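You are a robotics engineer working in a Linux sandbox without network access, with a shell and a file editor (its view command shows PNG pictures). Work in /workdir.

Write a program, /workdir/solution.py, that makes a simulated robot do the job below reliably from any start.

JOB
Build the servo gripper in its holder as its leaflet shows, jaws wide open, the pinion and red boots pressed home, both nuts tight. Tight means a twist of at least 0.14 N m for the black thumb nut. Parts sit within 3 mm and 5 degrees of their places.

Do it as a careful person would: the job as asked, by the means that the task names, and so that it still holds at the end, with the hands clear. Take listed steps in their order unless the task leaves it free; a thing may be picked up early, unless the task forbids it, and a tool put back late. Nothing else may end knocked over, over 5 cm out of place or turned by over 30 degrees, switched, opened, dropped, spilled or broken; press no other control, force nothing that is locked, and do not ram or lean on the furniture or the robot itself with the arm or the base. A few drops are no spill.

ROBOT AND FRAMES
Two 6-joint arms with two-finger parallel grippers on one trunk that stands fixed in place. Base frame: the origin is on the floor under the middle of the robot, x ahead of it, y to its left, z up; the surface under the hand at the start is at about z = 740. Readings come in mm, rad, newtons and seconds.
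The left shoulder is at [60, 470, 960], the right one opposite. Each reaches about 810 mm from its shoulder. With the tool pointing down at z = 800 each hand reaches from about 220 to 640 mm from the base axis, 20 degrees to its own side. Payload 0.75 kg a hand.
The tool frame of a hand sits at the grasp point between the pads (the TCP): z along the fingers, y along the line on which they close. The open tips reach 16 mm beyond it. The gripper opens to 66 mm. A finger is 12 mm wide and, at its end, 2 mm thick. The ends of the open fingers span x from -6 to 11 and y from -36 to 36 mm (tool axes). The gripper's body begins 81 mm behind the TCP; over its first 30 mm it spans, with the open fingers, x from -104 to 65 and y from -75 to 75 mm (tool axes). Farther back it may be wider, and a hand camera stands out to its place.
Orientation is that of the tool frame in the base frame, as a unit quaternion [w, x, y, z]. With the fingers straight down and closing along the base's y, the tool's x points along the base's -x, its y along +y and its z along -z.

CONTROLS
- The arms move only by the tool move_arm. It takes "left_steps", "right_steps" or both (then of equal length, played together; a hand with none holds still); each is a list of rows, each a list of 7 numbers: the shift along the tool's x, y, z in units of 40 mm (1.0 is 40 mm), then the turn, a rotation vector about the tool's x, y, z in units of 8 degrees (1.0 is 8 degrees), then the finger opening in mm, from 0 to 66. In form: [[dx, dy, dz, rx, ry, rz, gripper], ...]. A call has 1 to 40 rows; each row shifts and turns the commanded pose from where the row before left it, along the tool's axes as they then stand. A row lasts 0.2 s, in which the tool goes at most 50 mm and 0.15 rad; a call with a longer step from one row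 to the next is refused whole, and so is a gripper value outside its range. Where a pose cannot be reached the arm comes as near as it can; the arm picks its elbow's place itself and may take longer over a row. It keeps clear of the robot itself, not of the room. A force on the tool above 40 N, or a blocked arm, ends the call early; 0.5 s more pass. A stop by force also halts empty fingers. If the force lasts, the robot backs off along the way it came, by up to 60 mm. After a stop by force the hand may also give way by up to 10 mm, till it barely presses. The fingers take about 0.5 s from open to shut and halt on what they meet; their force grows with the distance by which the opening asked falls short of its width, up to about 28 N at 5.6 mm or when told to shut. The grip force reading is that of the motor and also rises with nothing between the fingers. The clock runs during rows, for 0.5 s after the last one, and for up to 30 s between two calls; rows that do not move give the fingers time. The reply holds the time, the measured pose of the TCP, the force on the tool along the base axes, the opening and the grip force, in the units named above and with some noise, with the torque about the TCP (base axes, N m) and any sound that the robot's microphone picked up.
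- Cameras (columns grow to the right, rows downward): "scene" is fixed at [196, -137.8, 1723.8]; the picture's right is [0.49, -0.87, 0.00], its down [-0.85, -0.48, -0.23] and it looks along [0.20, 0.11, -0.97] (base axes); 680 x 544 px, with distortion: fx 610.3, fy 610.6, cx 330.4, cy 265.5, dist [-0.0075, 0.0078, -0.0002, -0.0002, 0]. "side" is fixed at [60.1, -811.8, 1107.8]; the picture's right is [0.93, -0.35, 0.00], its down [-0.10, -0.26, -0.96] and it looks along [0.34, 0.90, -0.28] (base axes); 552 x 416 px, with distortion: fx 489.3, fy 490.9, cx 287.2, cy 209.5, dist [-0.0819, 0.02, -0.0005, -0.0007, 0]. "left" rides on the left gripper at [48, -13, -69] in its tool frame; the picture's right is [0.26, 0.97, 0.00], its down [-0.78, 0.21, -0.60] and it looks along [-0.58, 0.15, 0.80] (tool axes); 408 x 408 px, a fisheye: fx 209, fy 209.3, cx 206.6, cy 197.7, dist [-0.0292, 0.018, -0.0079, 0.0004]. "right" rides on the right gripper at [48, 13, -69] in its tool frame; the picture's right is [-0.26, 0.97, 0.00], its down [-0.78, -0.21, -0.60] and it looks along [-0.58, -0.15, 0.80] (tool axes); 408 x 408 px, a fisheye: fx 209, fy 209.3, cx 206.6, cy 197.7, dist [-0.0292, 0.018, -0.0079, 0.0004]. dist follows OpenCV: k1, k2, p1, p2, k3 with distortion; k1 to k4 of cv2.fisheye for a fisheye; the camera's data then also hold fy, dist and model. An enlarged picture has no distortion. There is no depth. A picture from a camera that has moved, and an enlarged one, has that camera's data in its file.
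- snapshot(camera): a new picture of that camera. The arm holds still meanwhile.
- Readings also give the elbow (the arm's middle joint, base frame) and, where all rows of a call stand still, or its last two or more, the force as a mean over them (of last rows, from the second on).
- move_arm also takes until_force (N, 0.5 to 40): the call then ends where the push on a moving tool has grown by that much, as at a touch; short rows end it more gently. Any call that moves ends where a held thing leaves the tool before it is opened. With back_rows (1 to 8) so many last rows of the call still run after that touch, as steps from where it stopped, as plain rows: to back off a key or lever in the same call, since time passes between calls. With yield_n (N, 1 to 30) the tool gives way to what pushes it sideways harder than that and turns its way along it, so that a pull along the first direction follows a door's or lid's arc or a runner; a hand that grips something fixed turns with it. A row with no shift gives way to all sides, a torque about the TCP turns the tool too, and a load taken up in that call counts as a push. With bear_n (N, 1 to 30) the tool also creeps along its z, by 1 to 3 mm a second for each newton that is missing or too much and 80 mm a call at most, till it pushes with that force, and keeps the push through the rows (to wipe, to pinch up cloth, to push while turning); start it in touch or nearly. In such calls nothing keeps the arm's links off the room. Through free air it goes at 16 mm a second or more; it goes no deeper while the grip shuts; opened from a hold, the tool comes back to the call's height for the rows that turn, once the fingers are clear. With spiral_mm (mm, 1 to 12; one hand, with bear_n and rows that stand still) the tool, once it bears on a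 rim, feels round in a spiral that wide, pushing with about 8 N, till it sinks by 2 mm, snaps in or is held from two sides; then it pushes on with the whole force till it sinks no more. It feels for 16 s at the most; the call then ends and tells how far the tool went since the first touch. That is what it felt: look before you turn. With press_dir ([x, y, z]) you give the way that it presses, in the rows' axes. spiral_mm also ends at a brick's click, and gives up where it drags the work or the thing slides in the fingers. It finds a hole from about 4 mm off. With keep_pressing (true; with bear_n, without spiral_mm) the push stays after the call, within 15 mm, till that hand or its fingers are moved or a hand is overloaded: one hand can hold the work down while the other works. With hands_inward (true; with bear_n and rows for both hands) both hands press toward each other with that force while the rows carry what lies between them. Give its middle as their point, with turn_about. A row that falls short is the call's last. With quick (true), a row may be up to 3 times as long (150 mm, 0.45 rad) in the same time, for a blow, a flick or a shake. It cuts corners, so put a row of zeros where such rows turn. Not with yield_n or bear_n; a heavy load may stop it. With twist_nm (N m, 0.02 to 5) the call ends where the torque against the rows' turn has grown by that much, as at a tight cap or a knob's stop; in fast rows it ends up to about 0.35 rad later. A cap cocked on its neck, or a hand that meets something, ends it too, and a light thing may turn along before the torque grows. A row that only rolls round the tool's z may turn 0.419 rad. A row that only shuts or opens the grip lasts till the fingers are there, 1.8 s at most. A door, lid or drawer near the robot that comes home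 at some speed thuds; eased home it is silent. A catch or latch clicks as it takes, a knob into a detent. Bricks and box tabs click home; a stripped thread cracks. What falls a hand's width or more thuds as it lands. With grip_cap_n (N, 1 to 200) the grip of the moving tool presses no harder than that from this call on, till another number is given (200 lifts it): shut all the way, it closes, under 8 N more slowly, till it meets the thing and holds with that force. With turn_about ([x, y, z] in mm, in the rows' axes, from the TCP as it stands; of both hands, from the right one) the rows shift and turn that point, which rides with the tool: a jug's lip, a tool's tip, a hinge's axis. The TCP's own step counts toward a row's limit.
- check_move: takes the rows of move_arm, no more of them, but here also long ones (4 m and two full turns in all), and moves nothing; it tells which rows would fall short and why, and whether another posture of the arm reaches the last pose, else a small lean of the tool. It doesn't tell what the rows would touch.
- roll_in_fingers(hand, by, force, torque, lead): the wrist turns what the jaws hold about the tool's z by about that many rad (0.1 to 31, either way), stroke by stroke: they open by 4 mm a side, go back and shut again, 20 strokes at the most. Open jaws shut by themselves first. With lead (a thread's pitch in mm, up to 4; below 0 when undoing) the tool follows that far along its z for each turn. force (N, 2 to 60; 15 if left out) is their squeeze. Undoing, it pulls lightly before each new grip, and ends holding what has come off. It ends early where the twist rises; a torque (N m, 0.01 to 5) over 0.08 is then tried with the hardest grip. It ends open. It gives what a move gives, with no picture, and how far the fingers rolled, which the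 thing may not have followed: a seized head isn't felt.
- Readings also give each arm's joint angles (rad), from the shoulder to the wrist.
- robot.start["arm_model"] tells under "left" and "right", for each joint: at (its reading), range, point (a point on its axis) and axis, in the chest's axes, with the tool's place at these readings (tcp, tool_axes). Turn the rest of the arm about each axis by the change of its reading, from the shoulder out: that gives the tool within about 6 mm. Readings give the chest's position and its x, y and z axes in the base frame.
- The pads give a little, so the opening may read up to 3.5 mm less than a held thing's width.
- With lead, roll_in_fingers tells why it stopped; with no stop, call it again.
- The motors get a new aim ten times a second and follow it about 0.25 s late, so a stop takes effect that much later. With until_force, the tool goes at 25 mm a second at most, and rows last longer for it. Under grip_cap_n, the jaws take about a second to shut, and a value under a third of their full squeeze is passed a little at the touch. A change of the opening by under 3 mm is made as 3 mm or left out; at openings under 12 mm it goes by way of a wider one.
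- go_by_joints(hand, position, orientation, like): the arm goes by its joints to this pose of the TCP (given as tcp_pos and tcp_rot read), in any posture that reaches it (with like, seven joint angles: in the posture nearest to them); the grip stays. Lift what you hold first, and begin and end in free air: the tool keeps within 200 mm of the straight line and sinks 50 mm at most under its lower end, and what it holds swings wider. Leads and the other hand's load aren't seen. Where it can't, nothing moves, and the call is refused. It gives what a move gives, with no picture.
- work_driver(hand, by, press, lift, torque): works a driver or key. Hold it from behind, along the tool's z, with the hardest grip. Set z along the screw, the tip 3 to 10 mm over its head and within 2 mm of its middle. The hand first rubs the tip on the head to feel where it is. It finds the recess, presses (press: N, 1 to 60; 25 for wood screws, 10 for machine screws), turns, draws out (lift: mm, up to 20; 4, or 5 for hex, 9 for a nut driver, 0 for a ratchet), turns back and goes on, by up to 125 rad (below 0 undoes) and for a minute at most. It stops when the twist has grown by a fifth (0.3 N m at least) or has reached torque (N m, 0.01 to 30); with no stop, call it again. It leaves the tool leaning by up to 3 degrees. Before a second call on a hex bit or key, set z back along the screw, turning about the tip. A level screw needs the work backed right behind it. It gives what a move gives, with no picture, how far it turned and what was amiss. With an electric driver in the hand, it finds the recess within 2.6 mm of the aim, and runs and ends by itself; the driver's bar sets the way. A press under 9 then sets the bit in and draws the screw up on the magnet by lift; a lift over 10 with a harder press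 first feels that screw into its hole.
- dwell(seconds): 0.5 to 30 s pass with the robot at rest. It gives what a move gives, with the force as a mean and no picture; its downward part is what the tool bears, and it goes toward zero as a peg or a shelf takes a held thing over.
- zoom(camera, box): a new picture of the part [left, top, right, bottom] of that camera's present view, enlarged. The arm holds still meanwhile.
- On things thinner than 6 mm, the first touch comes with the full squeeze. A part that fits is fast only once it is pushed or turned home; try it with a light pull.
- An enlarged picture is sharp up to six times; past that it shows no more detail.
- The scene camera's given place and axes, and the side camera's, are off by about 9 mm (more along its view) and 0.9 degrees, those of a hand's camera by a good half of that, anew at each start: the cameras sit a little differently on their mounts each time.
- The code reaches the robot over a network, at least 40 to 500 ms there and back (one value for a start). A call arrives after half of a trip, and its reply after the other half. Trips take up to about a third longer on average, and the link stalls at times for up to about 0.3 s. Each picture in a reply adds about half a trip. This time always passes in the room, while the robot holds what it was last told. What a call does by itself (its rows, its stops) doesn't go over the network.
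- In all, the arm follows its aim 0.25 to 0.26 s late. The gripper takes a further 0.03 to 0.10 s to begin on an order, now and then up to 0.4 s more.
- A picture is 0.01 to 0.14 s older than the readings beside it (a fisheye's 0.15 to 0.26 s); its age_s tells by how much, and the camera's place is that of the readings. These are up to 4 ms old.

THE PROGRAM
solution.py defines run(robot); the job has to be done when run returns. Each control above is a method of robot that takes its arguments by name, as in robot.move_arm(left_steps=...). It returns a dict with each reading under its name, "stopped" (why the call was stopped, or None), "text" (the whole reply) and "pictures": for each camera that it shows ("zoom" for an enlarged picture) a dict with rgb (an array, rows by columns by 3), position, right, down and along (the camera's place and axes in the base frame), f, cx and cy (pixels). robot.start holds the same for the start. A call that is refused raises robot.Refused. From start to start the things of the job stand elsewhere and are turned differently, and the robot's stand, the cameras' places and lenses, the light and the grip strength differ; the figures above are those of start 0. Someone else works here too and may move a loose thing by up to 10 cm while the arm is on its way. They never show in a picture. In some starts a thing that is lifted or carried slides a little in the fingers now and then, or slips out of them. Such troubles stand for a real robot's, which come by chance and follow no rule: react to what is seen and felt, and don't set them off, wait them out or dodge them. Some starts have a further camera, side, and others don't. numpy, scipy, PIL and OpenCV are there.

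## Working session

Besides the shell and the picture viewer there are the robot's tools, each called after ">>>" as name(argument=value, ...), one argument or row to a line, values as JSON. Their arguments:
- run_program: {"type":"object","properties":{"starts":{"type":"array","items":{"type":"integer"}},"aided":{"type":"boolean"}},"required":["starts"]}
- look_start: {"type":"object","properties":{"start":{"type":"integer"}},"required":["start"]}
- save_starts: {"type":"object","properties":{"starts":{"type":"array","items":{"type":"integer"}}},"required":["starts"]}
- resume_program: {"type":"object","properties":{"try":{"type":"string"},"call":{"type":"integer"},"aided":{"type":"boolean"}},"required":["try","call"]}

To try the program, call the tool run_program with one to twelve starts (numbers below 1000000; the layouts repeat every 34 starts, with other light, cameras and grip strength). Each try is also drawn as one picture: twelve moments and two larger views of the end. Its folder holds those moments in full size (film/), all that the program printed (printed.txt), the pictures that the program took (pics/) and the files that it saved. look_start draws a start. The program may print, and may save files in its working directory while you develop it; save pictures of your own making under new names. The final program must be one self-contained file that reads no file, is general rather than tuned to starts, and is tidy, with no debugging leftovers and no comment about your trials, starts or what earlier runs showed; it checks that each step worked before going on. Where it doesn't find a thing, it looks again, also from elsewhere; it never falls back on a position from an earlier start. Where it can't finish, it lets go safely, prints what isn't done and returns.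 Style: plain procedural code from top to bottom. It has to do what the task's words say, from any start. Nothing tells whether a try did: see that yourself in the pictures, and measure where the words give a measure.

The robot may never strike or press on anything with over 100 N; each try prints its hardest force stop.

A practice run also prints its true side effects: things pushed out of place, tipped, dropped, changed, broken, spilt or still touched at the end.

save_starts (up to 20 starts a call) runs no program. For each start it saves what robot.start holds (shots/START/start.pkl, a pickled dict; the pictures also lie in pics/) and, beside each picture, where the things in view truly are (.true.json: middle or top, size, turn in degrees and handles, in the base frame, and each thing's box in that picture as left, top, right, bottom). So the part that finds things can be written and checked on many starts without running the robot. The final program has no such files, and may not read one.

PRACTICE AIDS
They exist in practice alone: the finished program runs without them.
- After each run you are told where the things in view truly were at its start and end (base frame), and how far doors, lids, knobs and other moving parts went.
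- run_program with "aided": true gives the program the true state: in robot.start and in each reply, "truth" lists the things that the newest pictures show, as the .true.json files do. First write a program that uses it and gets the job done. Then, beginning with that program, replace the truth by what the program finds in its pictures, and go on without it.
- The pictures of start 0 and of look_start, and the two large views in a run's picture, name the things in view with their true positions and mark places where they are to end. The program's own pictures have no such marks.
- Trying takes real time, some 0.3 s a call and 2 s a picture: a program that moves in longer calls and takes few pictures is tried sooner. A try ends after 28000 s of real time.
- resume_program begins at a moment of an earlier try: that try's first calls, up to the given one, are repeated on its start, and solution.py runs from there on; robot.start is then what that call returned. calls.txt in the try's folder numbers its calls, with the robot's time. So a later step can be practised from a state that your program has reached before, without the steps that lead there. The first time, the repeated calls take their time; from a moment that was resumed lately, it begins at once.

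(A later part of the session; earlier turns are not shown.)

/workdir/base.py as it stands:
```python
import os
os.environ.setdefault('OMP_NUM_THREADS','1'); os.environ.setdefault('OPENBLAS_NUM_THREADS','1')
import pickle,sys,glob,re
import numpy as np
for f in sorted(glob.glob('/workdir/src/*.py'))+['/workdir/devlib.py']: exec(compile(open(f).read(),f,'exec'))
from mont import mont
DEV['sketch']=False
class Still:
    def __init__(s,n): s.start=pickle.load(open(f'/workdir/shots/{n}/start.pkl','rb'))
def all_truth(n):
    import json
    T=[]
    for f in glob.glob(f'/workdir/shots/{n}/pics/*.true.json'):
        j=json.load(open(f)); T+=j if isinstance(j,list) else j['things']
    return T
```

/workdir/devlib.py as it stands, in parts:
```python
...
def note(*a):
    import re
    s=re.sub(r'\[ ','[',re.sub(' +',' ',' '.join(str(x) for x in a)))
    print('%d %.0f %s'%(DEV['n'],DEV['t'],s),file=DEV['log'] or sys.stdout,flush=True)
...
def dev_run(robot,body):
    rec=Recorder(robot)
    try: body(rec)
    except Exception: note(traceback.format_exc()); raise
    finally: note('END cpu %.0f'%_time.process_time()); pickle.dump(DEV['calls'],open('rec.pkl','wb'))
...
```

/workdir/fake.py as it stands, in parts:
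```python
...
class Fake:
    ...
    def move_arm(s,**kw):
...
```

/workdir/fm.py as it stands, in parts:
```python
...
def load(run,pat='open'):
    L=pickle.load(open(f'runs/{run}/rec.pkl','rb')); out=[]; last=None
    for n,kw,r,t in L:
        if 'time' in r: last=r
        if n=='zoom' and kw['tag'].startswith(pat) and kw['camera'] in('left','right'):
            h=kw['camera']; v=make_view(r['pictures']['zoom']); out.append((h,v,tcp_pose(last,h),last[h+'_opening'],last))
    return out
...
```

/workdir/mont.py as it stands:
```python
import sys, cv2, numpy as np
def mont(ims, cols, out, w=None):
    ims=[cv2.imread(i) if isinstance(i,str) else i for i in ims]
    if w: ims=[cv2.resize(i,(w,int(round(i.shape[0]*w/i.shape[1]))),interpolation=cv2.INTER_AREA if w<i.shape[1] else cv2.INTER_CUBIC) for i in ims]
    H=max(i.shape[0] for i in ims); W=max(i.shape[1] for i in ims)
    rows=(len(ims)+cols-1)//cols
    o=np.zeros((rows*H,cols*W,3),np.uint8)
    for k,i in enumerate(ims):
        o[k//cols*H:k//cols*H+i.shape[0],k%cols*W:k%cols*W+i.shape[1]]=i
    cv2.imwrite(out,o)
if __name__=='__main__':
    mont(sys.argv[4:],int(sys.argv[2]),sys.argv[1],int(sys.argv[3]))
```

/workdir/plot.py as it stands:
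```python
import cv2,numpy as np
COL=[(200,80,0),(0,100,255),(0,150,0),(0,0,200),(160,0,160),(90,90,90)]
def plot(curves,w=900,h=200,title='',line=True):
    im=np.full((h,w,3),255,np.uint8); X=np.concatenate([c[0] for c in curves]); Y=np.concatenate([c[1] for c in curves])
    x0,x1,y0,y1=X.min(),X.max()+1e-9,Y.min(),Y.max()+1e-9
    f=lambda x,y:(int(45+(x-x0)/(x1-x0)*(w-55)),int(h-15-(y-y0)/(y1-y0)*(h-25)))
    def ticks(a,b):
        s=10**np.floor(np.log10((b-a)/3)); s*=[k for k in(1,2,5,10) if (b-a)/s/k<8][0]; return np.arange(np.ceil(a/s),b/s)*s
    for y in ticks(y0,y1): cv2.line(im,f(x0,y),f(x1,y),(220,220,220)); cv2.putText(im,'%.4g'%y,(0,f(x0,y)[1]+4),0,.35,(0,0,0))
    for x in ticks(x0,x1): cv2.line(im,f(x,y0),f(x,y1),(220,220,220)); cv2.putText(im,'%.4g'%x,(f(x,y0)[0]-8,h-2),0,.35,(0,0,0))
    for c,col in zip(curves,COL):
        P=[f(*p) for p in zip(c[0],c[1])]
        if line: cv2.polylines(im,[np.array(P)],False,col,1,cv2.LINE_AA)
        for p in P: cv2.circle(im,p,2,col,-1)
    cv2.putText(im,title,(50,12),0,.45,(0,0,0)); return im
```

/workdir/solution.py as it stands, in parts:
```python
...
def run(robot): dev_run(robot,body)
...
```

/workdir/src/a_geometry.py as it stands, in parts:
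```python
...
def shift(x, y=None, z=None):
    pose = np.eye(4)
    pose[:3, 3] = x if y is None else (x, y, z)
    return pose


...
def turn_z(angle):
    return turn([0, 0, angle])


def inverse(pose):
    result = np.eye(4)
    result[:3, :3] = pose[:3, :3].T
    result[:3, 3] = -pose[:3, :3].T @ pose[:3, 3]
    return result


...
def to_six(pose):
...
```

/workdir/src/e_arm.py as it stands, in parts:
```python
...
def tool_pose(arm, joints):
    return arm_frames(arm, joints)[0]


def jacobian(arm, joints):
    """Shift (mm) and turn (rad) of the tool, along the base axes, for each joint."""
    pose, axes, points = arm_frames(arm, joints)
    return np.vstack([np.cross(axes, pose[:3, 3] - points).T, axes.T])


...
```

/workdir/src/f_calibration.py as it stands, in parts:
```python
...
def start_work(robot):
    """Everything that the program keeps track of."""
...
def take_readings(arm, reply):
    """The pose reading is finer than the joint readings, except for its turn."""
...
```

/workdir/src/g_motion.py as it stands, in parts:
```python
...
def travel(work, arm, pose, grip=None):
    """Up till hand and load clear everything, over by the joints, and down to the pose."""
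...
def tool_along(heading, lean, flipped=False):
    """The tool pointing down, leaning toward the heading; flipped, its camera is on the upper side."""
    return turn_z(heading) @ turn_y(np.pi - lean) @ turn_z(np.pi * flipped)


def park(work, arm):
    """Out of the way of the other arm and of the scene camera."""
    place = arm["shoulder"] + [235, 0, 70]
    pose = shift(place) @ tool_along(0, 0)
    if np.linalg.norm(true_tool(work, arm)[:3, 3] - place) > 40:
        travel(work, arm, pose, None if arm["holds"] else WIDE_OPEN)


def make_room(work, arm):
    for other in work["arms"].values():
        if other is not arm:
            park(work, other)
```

View /workdir/v/a.png

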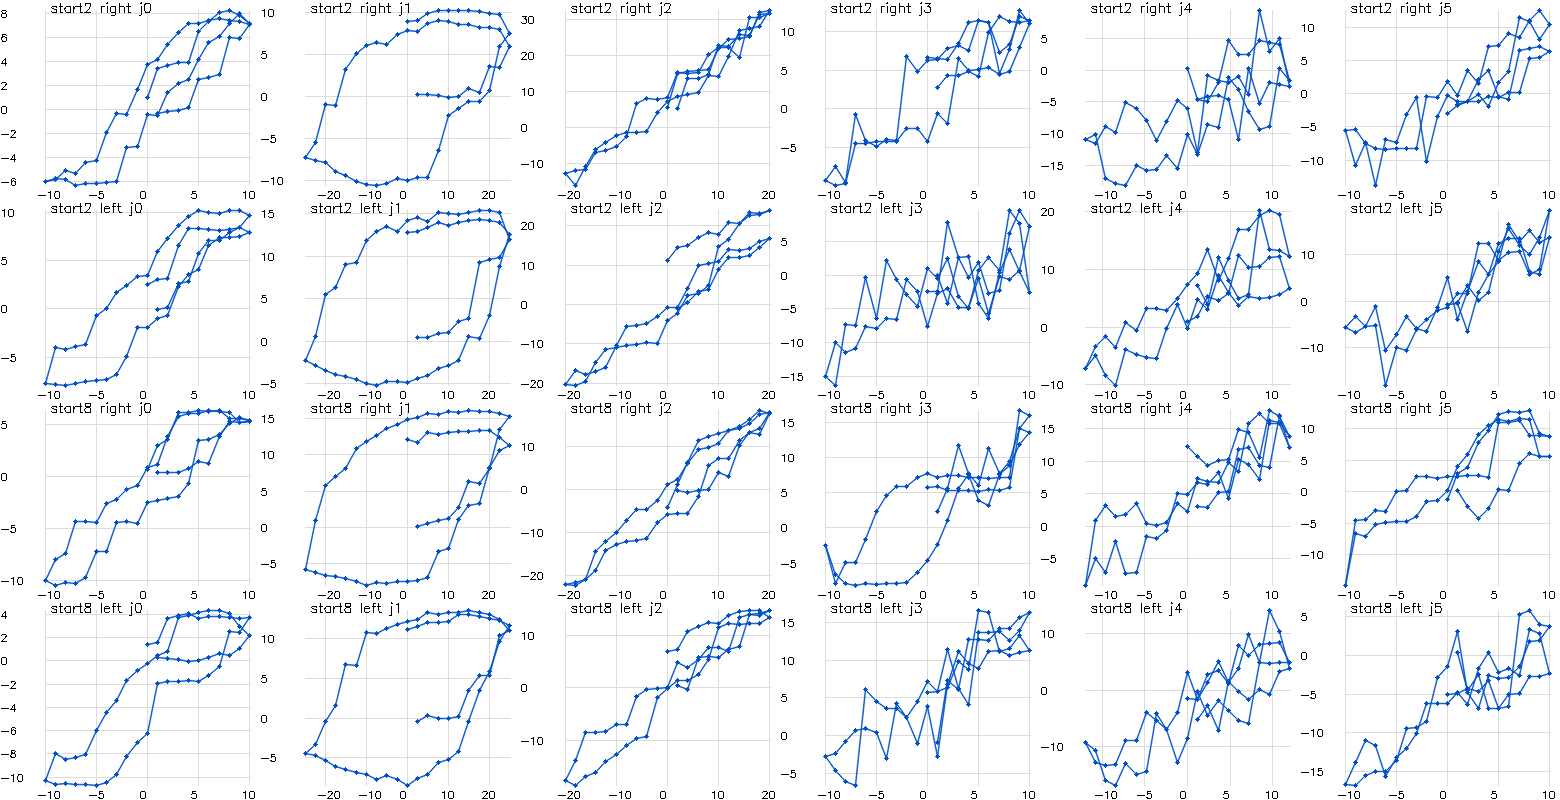

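```bash
cd /workdir; head -24 runs/008_start0/log.txt | cut -c1-150; cat > t10.py <<'E'
from base import *
from plot import *
rows=[]
for run in('010_start2','010_start8'):
  out=pickle.load(open(f'runs/{run}/sysid.pkl','rb')); w=start_work(Still(2))
  for h,(c0,L) in out.items():
    arm=w['arms'][h]; T0=tool_pose(arm,c0); B=turn_z(-arm['way']*c0[0])[:3,:3]
    def X(q): T=tool_pose(arm,q); return np.r_[B@(T[:3,3]-T0[:3,3]),B@to_six(T@inverse(T0))[3:]*1000]
    c=np.array([X(l[0][-1]) for l in L[:60]]); q=np.array([X(l[1]) for l in L[:60]]); n=np.arange(60)
    rows.append(np.hstack([plot([(n,c[:,j]),(n,q[:,j])],260,200,f'{run[4:]} {h} '+'radial side z rx ry rz'.split()[j]) for j in range(6)]))
cv2.imwrite('v/a.png',np.vstack(rows))
E
python3 t10.py
```

```text
1 move_arm  1.0 s 2.9 None
2 snapshot  0.8 s None None
3 move_arm  0.9 s 5.8 None
4 move_arm  0.6 s 7.2 None
    arrive t 7.2 dp [ 2.1 -0.4  4.4] dr [-0.03 -0.14 -0.09] dq [-3. -4. -8. -2. 12.  0.] F [1.6, 0.7, 4.6] [-0.22, 0.15, 0.05] None
5 move_arm zero 0.4 s 8.3 None
    zero t 8.3 dp [ 2.  -0.5  4. ] dr [-0.03 -0.14 -0.09] dq [-3. -4. -7. -2. 10.  0.] F [-0.3, -0.1, 3.7] [-0.21, 0.13, 0.0] None
6 move_arm zero 0.7 s 9.3 None
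    zero t 9.3 dp [ 2.  -0.5  3.7] dr [-0.13 -0.18 -0.12] dq [-2. -3. -8. -6. 11.  4.] F [1.1, -0.3, 4.1] [-0.2, 0.14, 0.01] None
7 move_arm zero 0.4 s 10.3 None
    zero t 10.3 dp [ 1.9 -0.6  3.5] dr [-0.07 -0.03 -0.08] dq [-3. -3. -8. -1. 12. -1.] F [0.6, 0.0, 3.3] [-0.19, 0.11, 0.0] None
8 move_arm zero 0.5 s 11.3 None
    zero t 11.3 dp [ 1.8 -0.6  3.2] dr [-0.07 -0.03 -0.08] dq [-3. -3. -7. -1. 11. -1.] F [0.4, -1.0, 3.3] [-0.21, 0.12, 0.01] None
9 move_arm zero 0.4 s 12.4 None
    zero t 12.4 dp [ 1.8 -0.4  2.7] dr [-0.07 -0.03 -0.08] dq [-3. -2. -8. -1. 10. -1.] F [-0.7, -0.6, 3.4] [-0.16, 0.11, 0.02] None
10 move_arm tiny 0.4 s 13.4 None
    tiny t 13.4 dp [ 1.8 -0.5  2.5] dr [-0.09 -0.04  0.02] dq [-3. -1. -7. -0.  9. -3.] F [-1.2, 0.1, 2.8] [-0.19, 0.12, 0.01] None
11 move_arm tiny 0.7 s 14.4 None
    tiny t 14.4 dp [ 1.7 -0.5  2.3] dr [-0.09 -0.04  0.02] dq [-3. -1. -7. -0.  9. -3.] F [-0.6, 0.0, 3.6] [-0.1, 0.1, 0.03] None
12 move_arm tiny 0.4 s 15.4 None
    tiny t 15.4 dp [ 1.4 -0.8  2.3] dr [-0.09 -0.04  0.02] dq [-3. -2. -5. -0.  8. -3.] F [-0.8, 0.1, 2.8] [-0.14, 0.1, 0.0] None
13 move_arm tiny 0.4 s 16.5 None
    tiny t 16.5 dp [ 1.4 -0.8  2.1] dr [-0.09 -0.04  0.02] dq [-3. -2. -5. -0.  7. -3.] F [-1.0, -0.9, 3.7] [-0.12, 0.13, 0.0] None
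14 move_arm back and forth 0.5 s 17.7 None
```

View /workdir/v/a.png

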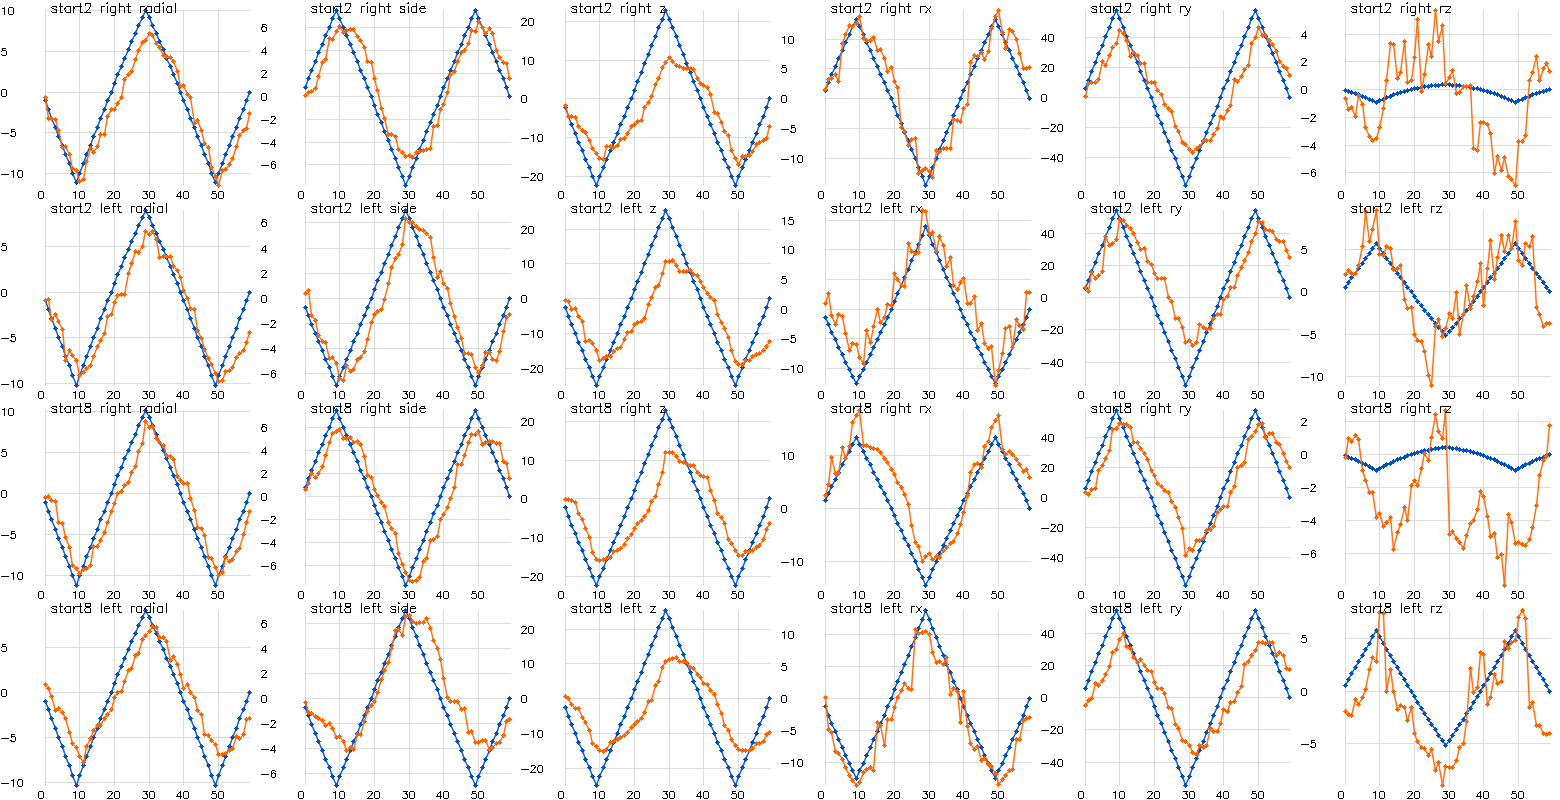

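```bash
cd /workdir; python3 - <<'E'
from base import *
C=pickle.load(open('runs/010_start2/rec.pkl','rb'))
idx=[i for i,c in enumerate(C) if 'left_steps' in c[1] and len(c[1]['left_steps'])==1]
q0=np.delete(C[idx[0]][2]['left_joint angles'],2); p0=np.array(C[idx[0]][2]['left_tcp_pos']); print(q0)
for i in idx[8:30]:
    r=C[i][2]; print(i,r['time'],((np.delete(r['left_joint angles'],2)-q0)*1000).round(),(np.array(r['left_tcp_pos'])-p0).round(1),r['left_tcp_rot'],r['left_wrist_force'],r['left_torque'])
E
```

```text
[ 0.79  0.78  1.14 -0.34  0.69  0.56]
124 175.7 [ 9.  9. 16.  1.  7. 14.] [ -7.8   0.6 -12.5] [0.275, 0.202, 0.939, -0.049] [0.8, -0.8, 4.1] [0.16, 0.13, 0.11]
125 176.7 [10. 10. 18. -2.  6. 20.] [ -8.5   0.7 -14.5] [0.274, 0.201, 0.939, -0.048] [0.4, 0.8, 2.9] [-0.16, -0.06, -0.01]
126 177.8 [10. 14. 18.  8. 13.  7.] [-10.5   1.  -17.3] [0.268, 0.204, 0.941, -0.046] [-4.8, 4.1, 1.8] [0.12, 0.05, 0.0]
127 178.8 [10. 14. 16. 10. 14.  6.] [-10.4   0.6 -16.9] [0.268, 0.204, 0.94, -0.047] [-7.9, 7.7, 0.1] [-0.28, -0.1, -0.04]
128 179.9 [10. 14. 16.  1. 13. 11.] [ -9.2   1.1 -16.2] [0.27, 0.204, 0.94, -0.045] [1.1, -2.1, 0.7] [0.09, 0.18, 0.08]
129 180.9 [10. 14. 16.  3. 11. 11.] [ -9.3   0.6 -16.1] [0.271, 0.204, 0.94, -0.047] [1.4, -3.0, -0.4] [0.19, 0.08, 0.01]
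130 181.9 [10. 14. 13.  1. 11.  9.] [ -8.6   0.  -14.7] [0.273, 0.205, 0.939, -0.047] [2.6, -1.3, -1.4] [0.08, 0.16, 0.07]
131 183.1 [10. 14. 13. -4.  6. 13.] [ -7.2  -0.2 -13.9] [0.276, 0.205, 0.938, -0.047] [-3.0, 2.1, -2.0] [-0.16, -0.18, -0.08]
132 184.1 [ 9. 14. 13. -2.  2. 13.] [ -6.6  -0.6 -13.6] [0.277, 0.204, 0.938, -0.048] [5.0, -5.4, -2.3] [0.22, 0.06, 0.04]
133 185.2 [ 7. 14.  6.  3.  7.  2.] [ -5.8  -0.7 -11.3] [0.277, 0.206, 0.937, -0.049] [-3.4, 2.1, -3.9] [-0.11, -0.18, -0.08]
134 186.2 [ 5. 14.  0.  0.  2.  2.] [-3.8 -1.4 -9.3] [0.281, 0.206, 0.936, -0.05] [6.7, -7.4, -3.4] [0.09, 0.15, 0.07]
135 187.2 [ 3. 14.  0.  1.  0. -1.] [-2.7 -0.6 -9. ] [0.281, 0.206, 0.936, -0.051] [-1.3, 0.5, -4.5] [-0.14, -0.16, -0.08]
136 188.5 [ 3. 12. -1. -4. -1. -1.] [-1.3 -1.1 -6.9] [0.285, 0.208, 0.934, -0.051] [2.3, -3.0, -3.0] [0.05, 0.0, 0.02]
137 189.5 [ 2. 12. -3. -2. -3. -3.] [-0.6 -1.5 -6.4] [0.286, 0.208, 0.934, -0.052] [4.5, -4.7, -3.6] [0.2, 0.12, 0.07]
138 190.5 [ 2. 12. -3.  0. -3. -6.] [-0.4 -1.4 -6. ] [0.286, 0.207, 0.934, -0.052] [5.2, -5.5, -5.7] [-0.03, -0.12, -0.05]
139 191.6 [  0.  10.  -3.   3.  -3. -10.] [ 0.2 -0.9 -5.4] [0.285, 0.208, 0.934, -0.052] [1.7, -3.0, -6.3] [-0.05, -0.14, -0.07]
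140 192.6 [  0.   9.  -8.  -6.  -7. -10.] [ 2.7 -1.6 -1.1] [0.292, 0.209, 0.932, -0.053] [1.6, -0.8, -5.2] [-0.16, -0.14, -0.05]
141 193.6 [ -4.   7. -14.   0.  -5. -17.] [ 4.4 -1.5  0.8] [0.292, 0.21, 0.931, -0.055] [1.8, -1.7, -5.7] [-0.17, -0.19, -0.13]
142 194.6 [ -4.   5. -15.  -7. -10.  -5.] [ 5.8 -1.9  3.6] [0.297, 0.205, 0.931, -0.056] [8.8, -8.6, -4.4] [0.1, 0.19, 0.08]
143 195.7 [ -4.   5. -15.  -7.  -8.  -5.] [ 6.  -1.7  4.3] [0.296, 0.205, 0.931, -0.056] [2.4, -2.7, -5.6] [-0.13, -0.22, -0.09]
144 196.7 [ -4.   0. -15. -16. -10.  -3.] [ 7.  -1.5  7.6] [0.301, 0.206, 0.929, -0.055] [2.7, -3.3, -6.3] [-0.06, 0.0, 0.02]
145 197.7 [ -7.  -4. -19. -14. -14.  -5.] [ 9.6 -1.2 11.1] [0.305, 0.205, 0.928, -0.057] [5.7, -6.4, -4.7] [0.11, 0.04, 0.01]
```

```bash
cd /workdir; grep -A1 -E "back and|down2|plain" runs/008_start0/log.txt | grep " dp " | cut -c1-150; python3 - <<'E'
from base import *
C=pickle.load(open('runs/010_start2/rec.pkl','rb'))
idx=[i for i,c in enumerate(C) if 'left_steps' in c[1] and len(c[1]['left_steps'])==1]
for i in idx[8:14]: print(np.array(C[i][1]['left_steps'][0][:6])*[40,40,40,139.6,139.6,139.6])
E
```

```text
    back and forth t 17.7 dp [ 1.1 -1.1  1.8] dr [-0.24  0.02  0.01] dq [-2. -2. -5. -3. 10. -1.] F [0.1, 1.6, 3.0] [-0.27, 0.12, 0.04] None
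    back and forth t 18.9 dp [ 0.7 -1.7  1.3] dr [-0.43  0.18  0.  ] dq [-2. -1. -5. -3. 14. -1.] F [-1.5, -0.4, 2.4] [-0.19, 0.2, 0.0] None
    back and forth t 20.1 dp [ 0.5 -1.9  1.2] dr [-0.46  0.2   0.06] dq [-3. -2. -4. -3. 14. -3.] F [-3.4, -4.8, 1.7] [-0.2, 0.17, 0.0] None
    back and forth t 21.4 dp [ 0.8 -1.5  1.4] dr [-0.29  0.14 -0.03] dq [-3. -2. -4. -1. 11. -2.] F [1.2, 0.5, 1.3] [-0.18, 0.24, 0.0] None
    back and forth slow t 24.3 dp [ 0.4 -1.3  1.3] dr [-0.31  0.26 -0.12] dq [-2. -1. -5. -1. 13.  1.] F [-1.8, -1.8, 2.1] [-0.18, 0.22, -0.02] None
    back and forth slow t 27.1 dp [ 0.9 -0.8  1.7] dr [-0.29  0.14 -0.03] dq [-2. -1. -7. -2. 13. -0.] F [-0.7, -0.5, 2.9] [-0.16, 0.18, -0.02] None
    down2 t 28.2 dp [ 1.3 -0.4  1.7] dr [-0.14  0.06  0.03] dq [-2. -0. -7.  1. 10. -3.] F [-1.1, -1.5, 3.6] [-0.19, 0.25, 0.01] None
    down2 t 29.2 dp [ 1.2 -0.3 -0.3] dr [-0.14  0.06  0.03] dq [-2.  3. -6.  0.  5. -3.] F [-0.7, -0.7, 2.7] [-0.21, 0.19, 0.0] None
    down2 t 30.2 dp [ 2.   0.5 -0.5] dr [ 0.12 -0.2  -0.08] dq [-2.  4. -5. -1. -3.  0.] F [0.9, 1.9, 4.2] [-0.2, 0.2, 0.0] None
    down2 t 31.2 dp [ 2.1  0.8 -2.6] dr [ 0.17 -0.32 -0.05] dq [ -1.   8.  -3.  -3. -12.   1.] F [0.6, 1.3, 4.1] [-0.21, 0.21, 0.01] None
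    plain t 79.6 dp [ -0.5  -2.1 -32.9] dr [-0.35  0.36 -0.11] dq [ -2.  58.  20.   0. -69.  -0.] F [1.1, 1.8, 4.2] [-0.14, 0.24, -0.08] None
    plain t 80.6 dp [ -0.7  -2.  -37.8] dr [-0.35  0.36 -0.11] dq [ -2.  67.  22.   0. -81.   0.] F [1.0, 1.0, 4.1] [-0.15, 0.22, -0.01] None
    plain t 81.6 dp [ -0.7  -1.9 -41.1] dr [-0.35  0.36 -0.11] dq [ -1.  74.  23.  -0. -88.   0.] F [0.3, 1.4, 4.5] [-0.19, 0.21, -0.01] None
    plain t 82.7 dp [  0.1  -1.4 -43.5] dr [-0.17  0.2  -0.11] dq [ -2.  80.  23.   1. -99.  -1.] F [1.2, 0.9, 4.8] [-0.26, 0.26, -0.02] None
    plain t 83.7 dp [  0.7  -0.7 -43.6] dr [ 0.08 -0.09 -0.07] dq [  -2.   80.   25.    0. -107.   -1.] F [-0.3, -1.8, 11.0] [-0.24, 0.3, -0.05] None
    plain t 84.7 dp [  1.3  -0.1 -43.9] dr [ 0.26 -0.26 -0.07] dq [  -2.   82.   25.    1. -113.   -2.] F [-4.4, -4.5, 15.7] [-0.31, 0.38, 0.01] None
    plain t 85.7 dp [  3.    1.3 -43.9] dr [ 0.72 -0.7  -0.13] dq [  -2.   84.   24.    1. -126.   -1.] F [-2.4, -2.0, 17.2] [-0.3, 0.34, -0.06] None
    plain t 86.8 dp [  3.3   1.9 -43.9] dr [ 0.92 -0.89 -0.08] dq [  -2.   84.   25.    2. -132.   -2.] F [-8.3, -8.4, 21.5] [-0.31, 0.36, -0.03] None
    plain t 87.8 dp [  4.5   2.9 -43.8] dr [ 1.16 -1.18 -0.04] dq [  -2.   86.   23.    1. -139.   -3.] F [-10.0, -9.9, 25.1] [-0.34, 0.38, -0.02] Non
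[ 2.34 -0.3   1.44 -0.96  5.52  0.02]
[ 2.34 -0.3   1.45 -0.97  5.52  0.02]
[-2.33  0.3  -1.46  0.97 -5.52 -0.02]
[-2.33  0.31 -1.46  0.96 -5.52 -0.02]
[-2.33  0.31 -1.46  0.94 -5.52 -0.01]
[-2.34  0.31 -1.45  0.93 -5.52 -0.01]
```

```bash
cd /workdir; cat > solution.py <<'E'
import sys; sys.path.insert(0,'/workdir')
from base import *
def run(robot): dev_run(robot,body)
def body(robot):
    work=start_work(robot); work['estimate'][:4]=[485,0,740,0]
    for a in work['arms'].values(): park(work,a)
    for h,lean,xy,off,g in(('right',25,(470,-40),0,0),('right',25,(470,-40),0,66),('right',25,(470,-40),.4,0),('left',35,(540,40),.3,0)):
        arm=work['arms'][h]; make_room(work,arm)
        p=shift(*xy,890); p=p@tool_along(np.arctan2(*(p[:3,3]-arm['shoulder'])[1::-1])+off,lean*DEG)
        travel(work,arm,p,g); down=p[:3,:3].T@[0,0,-1.]
        for tag,row in(('zero',[0]*6),('down2',[*down*2/40,0,0,0]),('down.3',[*down*.3/40,0,0,0]),('turn',[0,0,0,0,.04,0]),('both',[*down*2/40,0,.04,0]),('dwell',None)):
            Q=[];F=[];P=[]
            for k in range(9):
                r=robot.move_arm(**{h+'_steps':[[*map(float,row),g]]}) if row else robot.dwell(seconds=.5); take_readings(arm,r); Q.append(arm['joints']*1000); F.append(np.r_[arm['force'],arm['torque']]); P.append(r[h+'_tcp_pos'])
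            note(h,off,g,tag,'dq sd',np.diff(Q,axis=0).std(0).round(1),'dp sd',np.diff(P,axis=0).std(0).round(2),'F sd',np.std(F,axis=0).round(2))
E
```

```text
(no output)
```

>>> run_program(
  starts=[0,2],
  aided=true,
)

```text
start 0: the program ran to its end; ended at 257 s after 223 calls; force stops 0; side effects: none; picture: runs/011_start0/film.png
truly, at the start (base frame, mm): gripper servo middle [381.0, 93.0, 761.0], turned -78.0 degrees; guide plate middle [519.0, 86.0, 746.0], turned 10.0 degrees; gripper cover middle [408.0, -231.0, 744.0], turned 125.0 degrees; rack jaw middle [321.0, -243.0, 765.0], turned -106.0 degrees; rack jaw middle [290.0, 56.0, 765.0], turned -135.0 degrees; pinion middle [393.0, -153.0, 752.0], turned -139.0 degrees; finger boot middle [578.0, -190.0, 749.0], turned 178.0 degrees; black thumb nut middle [414.0, -97.0, 748.0], turned -86.0 degrees; finger boot middle [503.0, -173.0, 749.0], turned 71.0 degrees; black thumb nut middle [594.0, -50.0, 748.0], turned -105.0 degrees; yellow gear motor middle [405.0, -325.0, 751.0], turned -90.0 degrees; battery middle [328.0, -325.0, 747.0], turned -86.0 degrees; battery middle [286.0, -325.0, 747.0], turned -93.0 degrees; rover wheel middle [406.0, -405.0, 771.0], turned 0.0 degrees; gripper housing middle [485.0, -55.0, 778.0], turned -90.0 degrees; bumper middle [303.0, -435.0, 749.0], turned -96.0 degrees
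truly, at the end (base frame, mm): gripper servo middle [381.0, 93.0, 761.0], turned -78.0 degrees; guide plate middle [519.0, 86.0, 746.0], turned 10.0 degrees; gripper cover middle [408.0, -231.0, 744.0], turned 125.0 degrees; rack jaw middle [321.0, -243.0, 765.0], turned -106.0 degrees; rack jaw middle [290.0, 56.0, 765.0], turned -135.0 degrees; pinion middle [393.0, -153.0, 752.0], turned -139.0 degrees; finger boot middle [578.0, -190.0, 749.0], turned 178.0 degrees; black thumb nut middle [414.0, -97.0, 748.0], turned -86.0 degrees; finger boot middle [503.0, -173.0, 749.0], turned 71.0 degrees; black thumb nut middle [594.0, -50.0, 748.0], turned -105.0 degrees; gripper housing middle [485.0, -55.0, 778.0], turned -90.0 degrees; leaflet middle [741.0, -65.0, 873.0], turned -90.0 degrees; spacer sleeve middle [310.0, -520.0, 754.0], turned 90.0 degrees; bumper middle [303.0, -435.0, 749.0], turned -96.0 degrees; rover wheel middle [406.0, -405.0, 771.0], turned 0.0 degrees; spacer sleeve middle [316.0, -570.0, 754.0], turned 90.0 degrees

start 2: the program ran to its end; ended at 258 s after 223 calls; force stops 0; side effects: none; picture: runs/011_start2/film.png
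truly, at the start (base frame, mm): gripper servo middle [377.0, -57.0, 761.0], turned -120.0 degrees; guide plate middle [494.0, 130.0, 746.0], turned -96.0 degrees; gripper cover middle [440.0, -165.0, 744.0], turned -132.0 degrees; rack jaw middle [359.0, 136.0, 765.0], turned 73.0 degrees; rack jaw middle [289.0, 196.0, 765.0], turned -169.0 degrees; pinion middle [356.0, -218.0, 752.0], turned -147.0 degrees; finger boot middle [287.0, 3.0, 749.0], turned 113.0 degrees; black thumb nut middle [521.0, -109.0, 748.0], turned -80.0 degrees; finger boot middle [399.0, 72.0, 749.0], turned -171.0 degrees; black thumb nut middle [312.0, 57.0, 748.0], turned -32.0 degrees; battery middle [328.0, -275.0, 747.0], turned -86.0 degrees; gripper housing middle [485.0, -5.0, 778.0], turned -90.0 degrees; battery middle [286.0, -275.0, 747.0], turned -93.0 degrees; yellow gear motor middle [405.0, -275.0, 751.0], turned -90.0 degrees; rover wheel middle [406.0, -355.0, 771.0], turned 0.0 degrees; bumper middle [303.0, -385.0, 749.0], turned -96.0 degrees
truly, at the end (base frame, mm): gripper servo middle [377.0, -57.0, 761.0], turned -120.0 degrees; guide plate middle [494.0, 130.0, 746.0], turned -96.0 degrees; gripper cover middle [440.0, -165.0, 744.0], turned -132.0 degrees; rack jaw middle [359.0, 136.0, 765.0], turned 73.0 degrees; rack jaw middle [289.0, 196.0, 765.0], turned -169.0 degrees; pinion middle [356.0, -218.0, 752.0], turned -147.0 degrees; finger boot middle [287.0, 3.0, 749.0], turned 113.0 degrees; black thumb nut middle [521.0, -109.0, 748.0], turned -80.0 degrees; finger boot middle [399.0, 72.0, 749.0], turned -171.0 degrees; black thumb nut middle [312.0, 57.0, 748.0], turned -32.0 degrees; gripper housing middle [485.0, -5.0, 778.0], turned -90.0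 degrees; leaflet middle [727.0, -66.0, 873.0], turned -87.0 degrees; spacer sleeve middle [310.0, -470.0, 754.0], turned 90.0 degrees; spacer sleeve middle [316.0, -520.0, 754.0], turned 90.0 degrees; bumper middle [303.0, -385.0, 749.0], turned -96.0 degrees; spacer sleeve middle [310.0, -570.0, 754.0], turned 90.0 degrees
```

```bash
cd /workdir; cat runs/011_start0/log.txt runs/011_start2/log.txt | cut -d' ' -f3-
```

```text
right 0 0 zero dq sd [0.1 0.2 0.5 0.1 0.5 0. ] dp sd [0.07 0.11 0.06] F sd [0.51 0.62 0.78 0.02 0.03 0.02]
right 0 0 down2 dq sd [1. 0.9 2. 1.2 2.8 1.6] dp sd [0.44 0.6 0.86] F sd [2.28 2.95 1.18 0.07 0.07 0.02]
right 0 0 down.3 dq sd [0.3 0.9 0.6 0.2 0.6 0.5] dp sd [0.09 0.23 0.7 ] F sd [1.25 1.22 0.63 0.02 0.02 0.02]
right 0 0 turn dq sd [0.4 2.6 6. 3.7 7.9 5.4] dp sd [0.53 0.49 0.68] F sd [2.81 2.61 0.9 0.15 0.12 0.03]
right 0 0 both dq sd [0.3 2.8 4.9 2.9 6. 0.9] dp sd [0.34 0.46 0.79] F sd [1.13 1.15 0.67 0.12 0.12 0.02]
right 0 0 dwell dq sd [0.1 0.2 0.3 0. 0.3 0. ] dp sd [0.05 0.05 0.05] F sd [1.23 1.45 0.42 0.04 0.04 0.02]
right 0 66 zero dq sd [0.1 0.2 0.3 0.1 0.4 0.1] dp sd [0.08 0.04 0.04] F sd [0.64 0.74 0.55 0.01 0.03 0.02]
right 0 66 down2 dq sd [0.2 1.6 1.5 0.5 1.5 0.4] dp sd [0.23 0.35 0.9 ] F sd [2.05 2.19 1.74 0.02 0.03 0.01]
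right 0 66 down.3 dq sd [0.2 0.9 0.3 0.2 1. 0.1] dp sd [0.17 0.26 0.59] F sd [1.48 1.69 0.62 0.02 0.04 0.03]
right 0 66 turn dq sd [0.2 2.5 7. 2.2 10.3 0.8] dp sd [0.47 0.71 0.98] F sd [2.74 2.68 1.15 0.11 0.12 0.03]
right 0 66 both dq sd [0.2 3.7 4.8 1.7 5.5 0.4] dp sd [0.28 0.52 1.23] F sd [2.34 2.66 0.87 0.15 0.15 0.02]
right 0 66 dwell dq sd [0.1 0.2 0.4 0. 0.4 0. ] dp sd [0.1 0.04 0.04] F sd [0.75 0.82 0.6 0.03 0.02 0.02]
right 0.4 0 zero dq sd [0.1 0.2 0.4 0.1 0.5 0.2] dp sd [0.06 0.07 0.07] F sd [0.63 0.59 0.63 0.02 0.01 0.02]
right 0.4 0 down2 dq sd [0.2 1. 2.1 0.6 1.1 0.9] dp sd [0.46 0.27 0.95] F sd [0.94 1.27 1.66 0.03 0.03 0.02]
right 0.4 0 down.3 dq sd [0.2 0.5 0.4 0.2 0.7 0.2] dp sd [0.09 0.13 0.33] F sd [2.15 1.63 0.64 0.02 0.02 0.01]
right 0.4 0 turn dq sd [0.6 2.2 4.8 1.7 7.4 2.2] dp sd [0.59 0.69 0.68] F sd [2.39 2.22 1.11 0.14 0.09 0.04]
right 0.4 0 both dq sd [0.8 2.6 3.2 2.4 4.2 2. ] dp sd [0.39 0.31 0.98] F sd [2.39 2.17 0.86 0.13 0.12 0.05]
right 0.4 0 dwell dq sd [0.1 0.2 0.3 0.1 0.3 0. ] dp sd [0.08 0.06 0.08] F sd [1.23 1.12 0.45 0.02 0.02 0.02]
left 0.3 0 zero dq sd [0.1 0.2 0.4 0.1 0.4 0. ] dp sd [0.05 0.03 0.05] F sd [0.9 0.7 0.51 0.02 0.02 0.02]
left 0.3 0 down2 dq sd [0.1 1.4 1.1 0.7 1.3 1.3] dp sd [0.19 0.2 0.94] F sd [2.29 2.3 0.73 0.02 0.02 0.02]
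left 0.3 0 down.3 dq sd [0.1 0.2 1.1 0.8 1.3 0.7] dp sd [0.12 0.24 0.39] F sd [1.32 1.44 0.63 0.04 0.06 0.03]
left 0.3 0 turn dq sd [0.4 2.7 6.1 5.5 8. 5.6] dp sd [0.46 0.42 0.55] F sd [3.05 2.84 0.63 0.08 0.11 0.05]
left 0.3 0 both dq sd [0.7 3.3 3.9 3.3 5.3 3.3] dp sd [0.46 0.66 1.3 ] F sd [2.79 2.74 0.83 0.13 0.16 0.05]
left 0.3 0 dwell dq sd [0.2 0.2 0.4 0.1 0.4 0.2] dp sd [0.13 0.06 0.04] F sd [0.97 1.14 0.57 0.02 0.03 0.02]
END cpu 1
right 0 0 zero dq sd [0. 0.1 0.1 0. 0. 0. ] dp sd [0.03 0. 0.03] F sd [0.74 0.56 0.29 0.02 0.03 0.02]
right 0 0 down2 dq sd [0.2 1.5 2.4 0.2 3.2 0.2] dp sd [0.29 0.3 0.98] F sd [1.57 1.42 1.06 0.05 0.04 0.02]
right 0 0 down.3 dq sd [0.2 0.7 0.4 0.1 0.9 0. ] dp sd [0.2 0.12 0.46] F sd [1.54 1.23 0.54 0.03 0.04 0.03]
right 0 0 turn dq sd [0.1 2.4 6.4 0.2 8.1 0.6] dp sd [0.44 0.47 0.87] F sd [3.38 3.53 0.63 0.14 0.14 0.02]
right 0 0 both dq sd [0.2 1.9 3.3 0.4 5.4 0.3] dp sd [0.27 0.3 0.52] F sd [1.73 1.59 0.83 0.12 0.12 0.03]
right 0 0 dwell dq sd [0.1 0.3 0.3 0.2 0.4 0.1] dp sd [0.07 0.05 0.1 ] F sd [1.42 1.27 0.93 0.08 0.09 0.02]
right 0 66 zero dq sd [0.1 0.2 0.4 0.2 0.4 0.2] dp sd [0.07 0.06 0.05] F sd [0.65 0.56 0.4 0.02 0.03 0.02]
right 0 66 down2 dq sd [0.2 2.3 1. 0.3 2. 0.2] dp sd [0.19 0.28 1.28] F sd [2.14 2.2 1.4 0.03 0.02 0.02]
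right 0 66 down.3 dq sd [0.1 0.8 1.2 0.1 0.9 0.2] dp sd [0.25 0.23 0.46] F sd [1.19 1.19 0.64 0.03 0.03 0.03]
right 0 66 turn dq sd [0.3 2.3 6.3 0.1 8.4 0.2] dp sd [0.37 0.57 0.63] F sd [2.52 3. 1.11 0.09 0.09 0.03]
right 0 66 both dq sd [0.2 3.1 2.9 0.2 4.6 0.3] dp sd [0.23 0.37 1.38] F sd [2.46 3.1 1.05 0.16 0.15 0.02]
right 0 66 dwell dq sd [0.1 0.2 0.5 2.4 0.5 1.1] dp sd [0.27 0.24 0.07] F sd [1.12 1.32 0.59 0.15 0.07 0.02]
right 0.4 0 zero dq sd [0.1 0.2 0.4 0.3 0.4 0.3] dp sd [0.12 0.09 0.16] F sd [0.36 0.34 0.61 0.03 0.03 0.01]
right 0.4 0 down2 dq sd [0.3 1.6 1.4 0.8 2. 1.3] dp sd [0.24 0.4 1.04] F sd [1.39 1.39 1.21 0.01 0.03 0.02]
right 0.4 0 down.3 dq sd [0.3 0.9 1.2 0.6 1.4 0.5] dp sd [0.18 0.15 0.48] F sd [1.7 1.48 0.43 0.02 0.04 0.02]
right 0.4 0 turn dq sd [1.2 2.2 5.6 4.3 8. 4.3] dp sd [0.54 0.39 0.49] F sd [3.09 2.66 0.86 0.11 0.13 0.06]
right 0.4 0 both dq sd [0.9 4.1 5.6 3.4 5.1 2.7] dp sd [0.6 0.51 1.27] F sd [2.86 2.53 1.09 0.12 0.13 0.03]
right 0.4 0 dwell dq sd [0.1 0.2 0.4 0.1 0.3 0.2] dp sd [0.04 0.07 0.06] F sd [1.52 1.3 0.38 0.04 0.03 0.02]
left 0.3 0 zero dq sd [0. 0.1 0.1 0.1 0.1 0.2] dp sd [0.03 0.03 0.05] F sd [0.64 0.61 0.39 0.02 0.02 0.03]
left 0.3 0 down2 dq sd [0.3 0.5 2.1 0.8 1.4 1.5] dp sd [0.34 0.43 0.81] F sd [1.47 1.44 1.01 0.02 0.02 0.03]
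left 0.3 0 down.3 dq sd [0.1 0.3 0.4 0.7 1. 0.7] dp sd [0.11 0.19 0.19] F sd [0.65 0.64 0.5 0.02 0.02 0.02]
left 0.3 0 turn dq sd [0.7 3. 9. 6.1 8.8 6.1] dp sd [0.58 0.7 1.19] F sd [2.97 2.85 1. 0.09 0.12 0.05]
left 0.3 0 both dq sd [0.8 2. 4.7 4.3 5. 4.4] dp sd [0.43 0.56 0.8 ] F sd [2.47 2.45 0.93 0.13 0.13 0.06]
left 0.3 0 dwell dq sd [0.1 0.2 0.4 0.3 0.3 0.3] dp sd [0.06 0.04 0.1 ] F sd [2.63 2.58 0.74 0.05 0.07 0.03]
END cpu 1
```

```bash
cd /workdir; python3 - <<'E'
from base import *
C=pickle.load(open('runs/011_start2/rec.pkl','rb')); w=start_work(Still(2)); arm=w['arms']['right']
for a,tag in((13,'down2'),(22,'down.3'),(31,'turn'),(40,'both')):
    Q=[];P=[];W=[]
    for i in range(a-1,a+9): take_readings(arm,C[i][2]); Q.append(arm['joints']*1000); T=tool_pose(arm,arm['joints']); P.append(T); W.append(np.r_[arm['force'][2],T[:3,1]@arm['torque'],T[:3,0]@arm['force']])
    print(tag,np.round(C[a][1]['right_steps'][0],3)); print(np.diff(Q,axis=0).T[[1,2,4]].round(1)); print('pitch',np.array([to_six(inverse(x)@y)[4]*1000 for x,y in zip(P,P[1:])]).round(1)); print('dz',np.diff([p[2,3] for p in P]).round(1)); print(np.array(W).T.round(2))
E
```

```text
down2 [0.02 0.   0.04 0.   0.   0.   0.  ]
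[[  0.   -0.5   0.7  -0.1   0.5   0.5   1.    3.1   4.3]
 [  0.    1.2   3.4   5.9  -0.1   6.6   1.7   4.1   0.3]
 [  0.   -5.4  -8.   -6.2  -2.3 -11.3  -2.9  -8.7  -1.9]]
pitch [ 0.  -4.7 -3.9 -0.3 -1.8 -4.2 -0.1 -1.5  2.7]
dz [ 0.   0.3 -1.  -1.6 -0.1 -1.8 -1.  -2.6 -2.5]
[[-0.5   0.9   1.6   2.6   2.4   2.7   4.7   3.6   3.6   2.8 ]
 [-0.07  0.16  0.27  0.25  0.26  0.29  0.23  0.27  0.23  0.28]
 [ 0.34 -2.25 -4.85 -4.03 -4.92 -2.95 -3.44 -1.   -1.02  0.04]]
down.3 [0.   0.   0.01 0.   0.   0.   0.  ]
[[ 0.4  0.3  0.2 -0.1  0.4  2.2  0.2  0.3  0.3]
 [-0.2  0.4 -0.3  0.9  0.2  0.6 -0.2  0.   0.1]
 [ 0.3 -0.  -0.2 -0.8 -0.1 -0.3  0.3 -0.2 -2.7]]
pitch [ 0.5  0.6 -0.3  0.   0.5  2.5  0.4  0.2 -2.4]
dz [-0.2 -0.3  0.  -0.2 -0.3 -1.5 -0.1 -0.2  0. ]
[[ 2.8   3.7   2.7   2.5   3.3   2.3   1.8   2.5   2.2   2.4 ]
 [ 0.28  0.24  0.24  0.21  0.23  0.16  0.14  0.19  0.18  0.28]
 [ 0.04 -0.78 -0.37  0.69  0.3   1.29  5.34  3.97  2.51  2.33]]
turn [0.   0.   0.   0.   0.04 0.   0.  ]
[[  0.4   2.5   5.2   0.4   2.    1.4   6.8   0.5   6. ]
 [  0.   -0.6 -16.5  -0.8  -2.7  -2.7 -16.   -1.1  -9. ]
 [ -1.6   7.1  23.1   0.3  10.1   1.6  19.4   0.9  13.7]]
pitch [-1.2  8.9 11.8 -0.1  9.4  0.3 10.2  0.4 10.8]
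dz [-0.1 -1.8  1.   0.  -1.  -0.   0.2  0.  -1.4]
[[ 2.4   2.2   1.2   0.7   0.7   1.2   1.8  -0.1   1.    0.8 ]
 [ 0.28  0.26 -0.25 -0.25 -0.22 -0.25  0.09 -0.28  0.09 -0.29]
 [ 2.33 -2.6  10.21 11.01 11.41 11.19  4.32 11.8   4.86 11.52]]
both [0.02 0.   0.04 0.   0.04 0.   0.  ]
[[ 3.9  6.8  6.8  4.6  6.1  7.   3.6  4.8  1.3]
 [-3.5 -8.3 -7.2 -2.7 -4.2 -9.5 -1.3 -1.2 -0.5]
 [ 3.2  7.1  9.8  1.1  1.1 15.3  0.8 -0.8  0.4]]
pitch [ 3.6  5.6  9.4  3.1  3.  12.9  3.1  2.8  1.2]
dz [-1.3 -1.6 -2.2 -1.9 -2.2 -1.9 -1.7 -2.4 -0.6]
[[ 0.8  -0.4   0.1   0.1   1.9   1.3   1.4   1.7   0.5   1.9 ]
 [-0.29 -0.23 -0.25 -0.22  0.08 -0.25 -0.26  0.16 -0.24  0.07]
 [11.52 12.03 11.58 12.74 10.19 12.34 12.44  8.58 11.66  5.32]]
```

```bash
cd /workdir; cat > t11.py <<'E'
from base import *
w=start_work(Still(2))
for run in('010_start2','010_start8'):
  out=pickle.load(open(f'runs/{run}/sysid.pkl','rb'))
  for h,(c0,L) in out.items():
    arm=w['arms'][h]
    S=np.array([l[0][-1]-l[1] for l in L]); J=jacobian(arm,c0)
    W=np.array([np.r_[l[3],l[4]] for l in L]); tau=W[:,:3]@J[:3]/1000+W[:,3:]@J[3:]
    print(run,h,c0.round(2))
    A=np.c_[S,np.ones(len(S))]; K=np.linalg.lstsq(A,tau,rcond=None)[0]; print(K[:6].T.round(0)); print(' res',(A@K-tau).std(0).round(2),'slack lo/hi',np.percentile(S[:60]*1000,[4,96],axis=0).round(1).tolist())
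E
python3 t11.py
```

```text
010_start2 right [ 0.75  0.69  1.25  0.19  0.82 -0.46]
[[ -24.   12.  -11.   11.  -20.   17.]
 [ -19.  -79. -122.    1. -102.  -49.]
 [ -70.   77. -166.   10. -257.  -95.]
 [  -2.   -1.    4.   -6.    8.   -6.]
 [ -45.   81.  -81.    8. -156.  -45.]
 [  -0.   -0.   -2.   -6.   -1.  -10.]]
 res [0.34 0.58 1.21 0.1  0.68 0.05] slack lo/hi [[-3.4, -17.7, -13.6, -6.6, -0.9, -3.6], [3.3, 18.7, -3.6, 3.0, 16.1, 6.8]]
010_start2 left [ 0.79  0.78  1.14 -0.34  0.68  0.57]
[[ -27.  -21.   14.   -8.   27.  -10.]
 [  -9.  -99. -118.  -59.  -99.    3.]
 [  52.   20. -167.  -75. -234.   24.]
 [  -2.   -3.   -8.   -9.  -11.   -3.]
 [  41.   44.  -88.  -29. -142.   20.]
 [   1.    0.    2.    0.    2.   -2.]]
 res [0.36 0.55 1.1  0.08 0.61 0.05] slack lo/hi [[-5.2, -23.5, -11.0, -4.5, -11.0, -9.5], [2.9, 14.6, 4.2, 10.8, 4.1, 6.0]]
010_start8 right [ 0.76  0.69  1.26  0.19  0.81 -0.45]
[[ -77.   20.  -14.  -12.  -35.   -4.]
 [ -36.  -78. -150.   16. -143.   -8.]
 [-104.   66. -219.    1. -337.  -24.]
 [ -17.   -0.    9.   -4.    8.   -0.]
 [ -67.   73. -116.   -6. -197.  -13.]
 [  -3.   -2.   -0.   -1.   -2.   -0.]]
 res [0.32 0.59 1.13 0.09 0.57 0.04] slack lo/hi [[-2.4, -23.4, -3.1, -8.4, -11.1, -6.6], [4.7, 12.6, 7.9, 4.8, 0.5, 5.5]]
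010_start8 left [ 0.8   0.79  1.13 -0.34  0.69  0.56]
[[ -15.  -27.   12.  -23.   51.  -17.]
 [   9. -103. -129.    3. -124.   54.]
 [ -11.   29. -160.   46. -320.  138.]
 [  -5.   -5.  -12.   -1.  -14.    2.]
 [ -12.   54.  -82.   35. -197.   82.]
 [  -2.   -1.   -0.   -1.    2.   -4.]]
 res [0.34 0.57 1.04 0.08 0.54 0.04] slack lo/hi [[-1.0, -20.2, -6.5, -10.0, -2.7, 1.6], [7.5, 15.0, 5.5, 0.0, 11.1, 11.9]]
```

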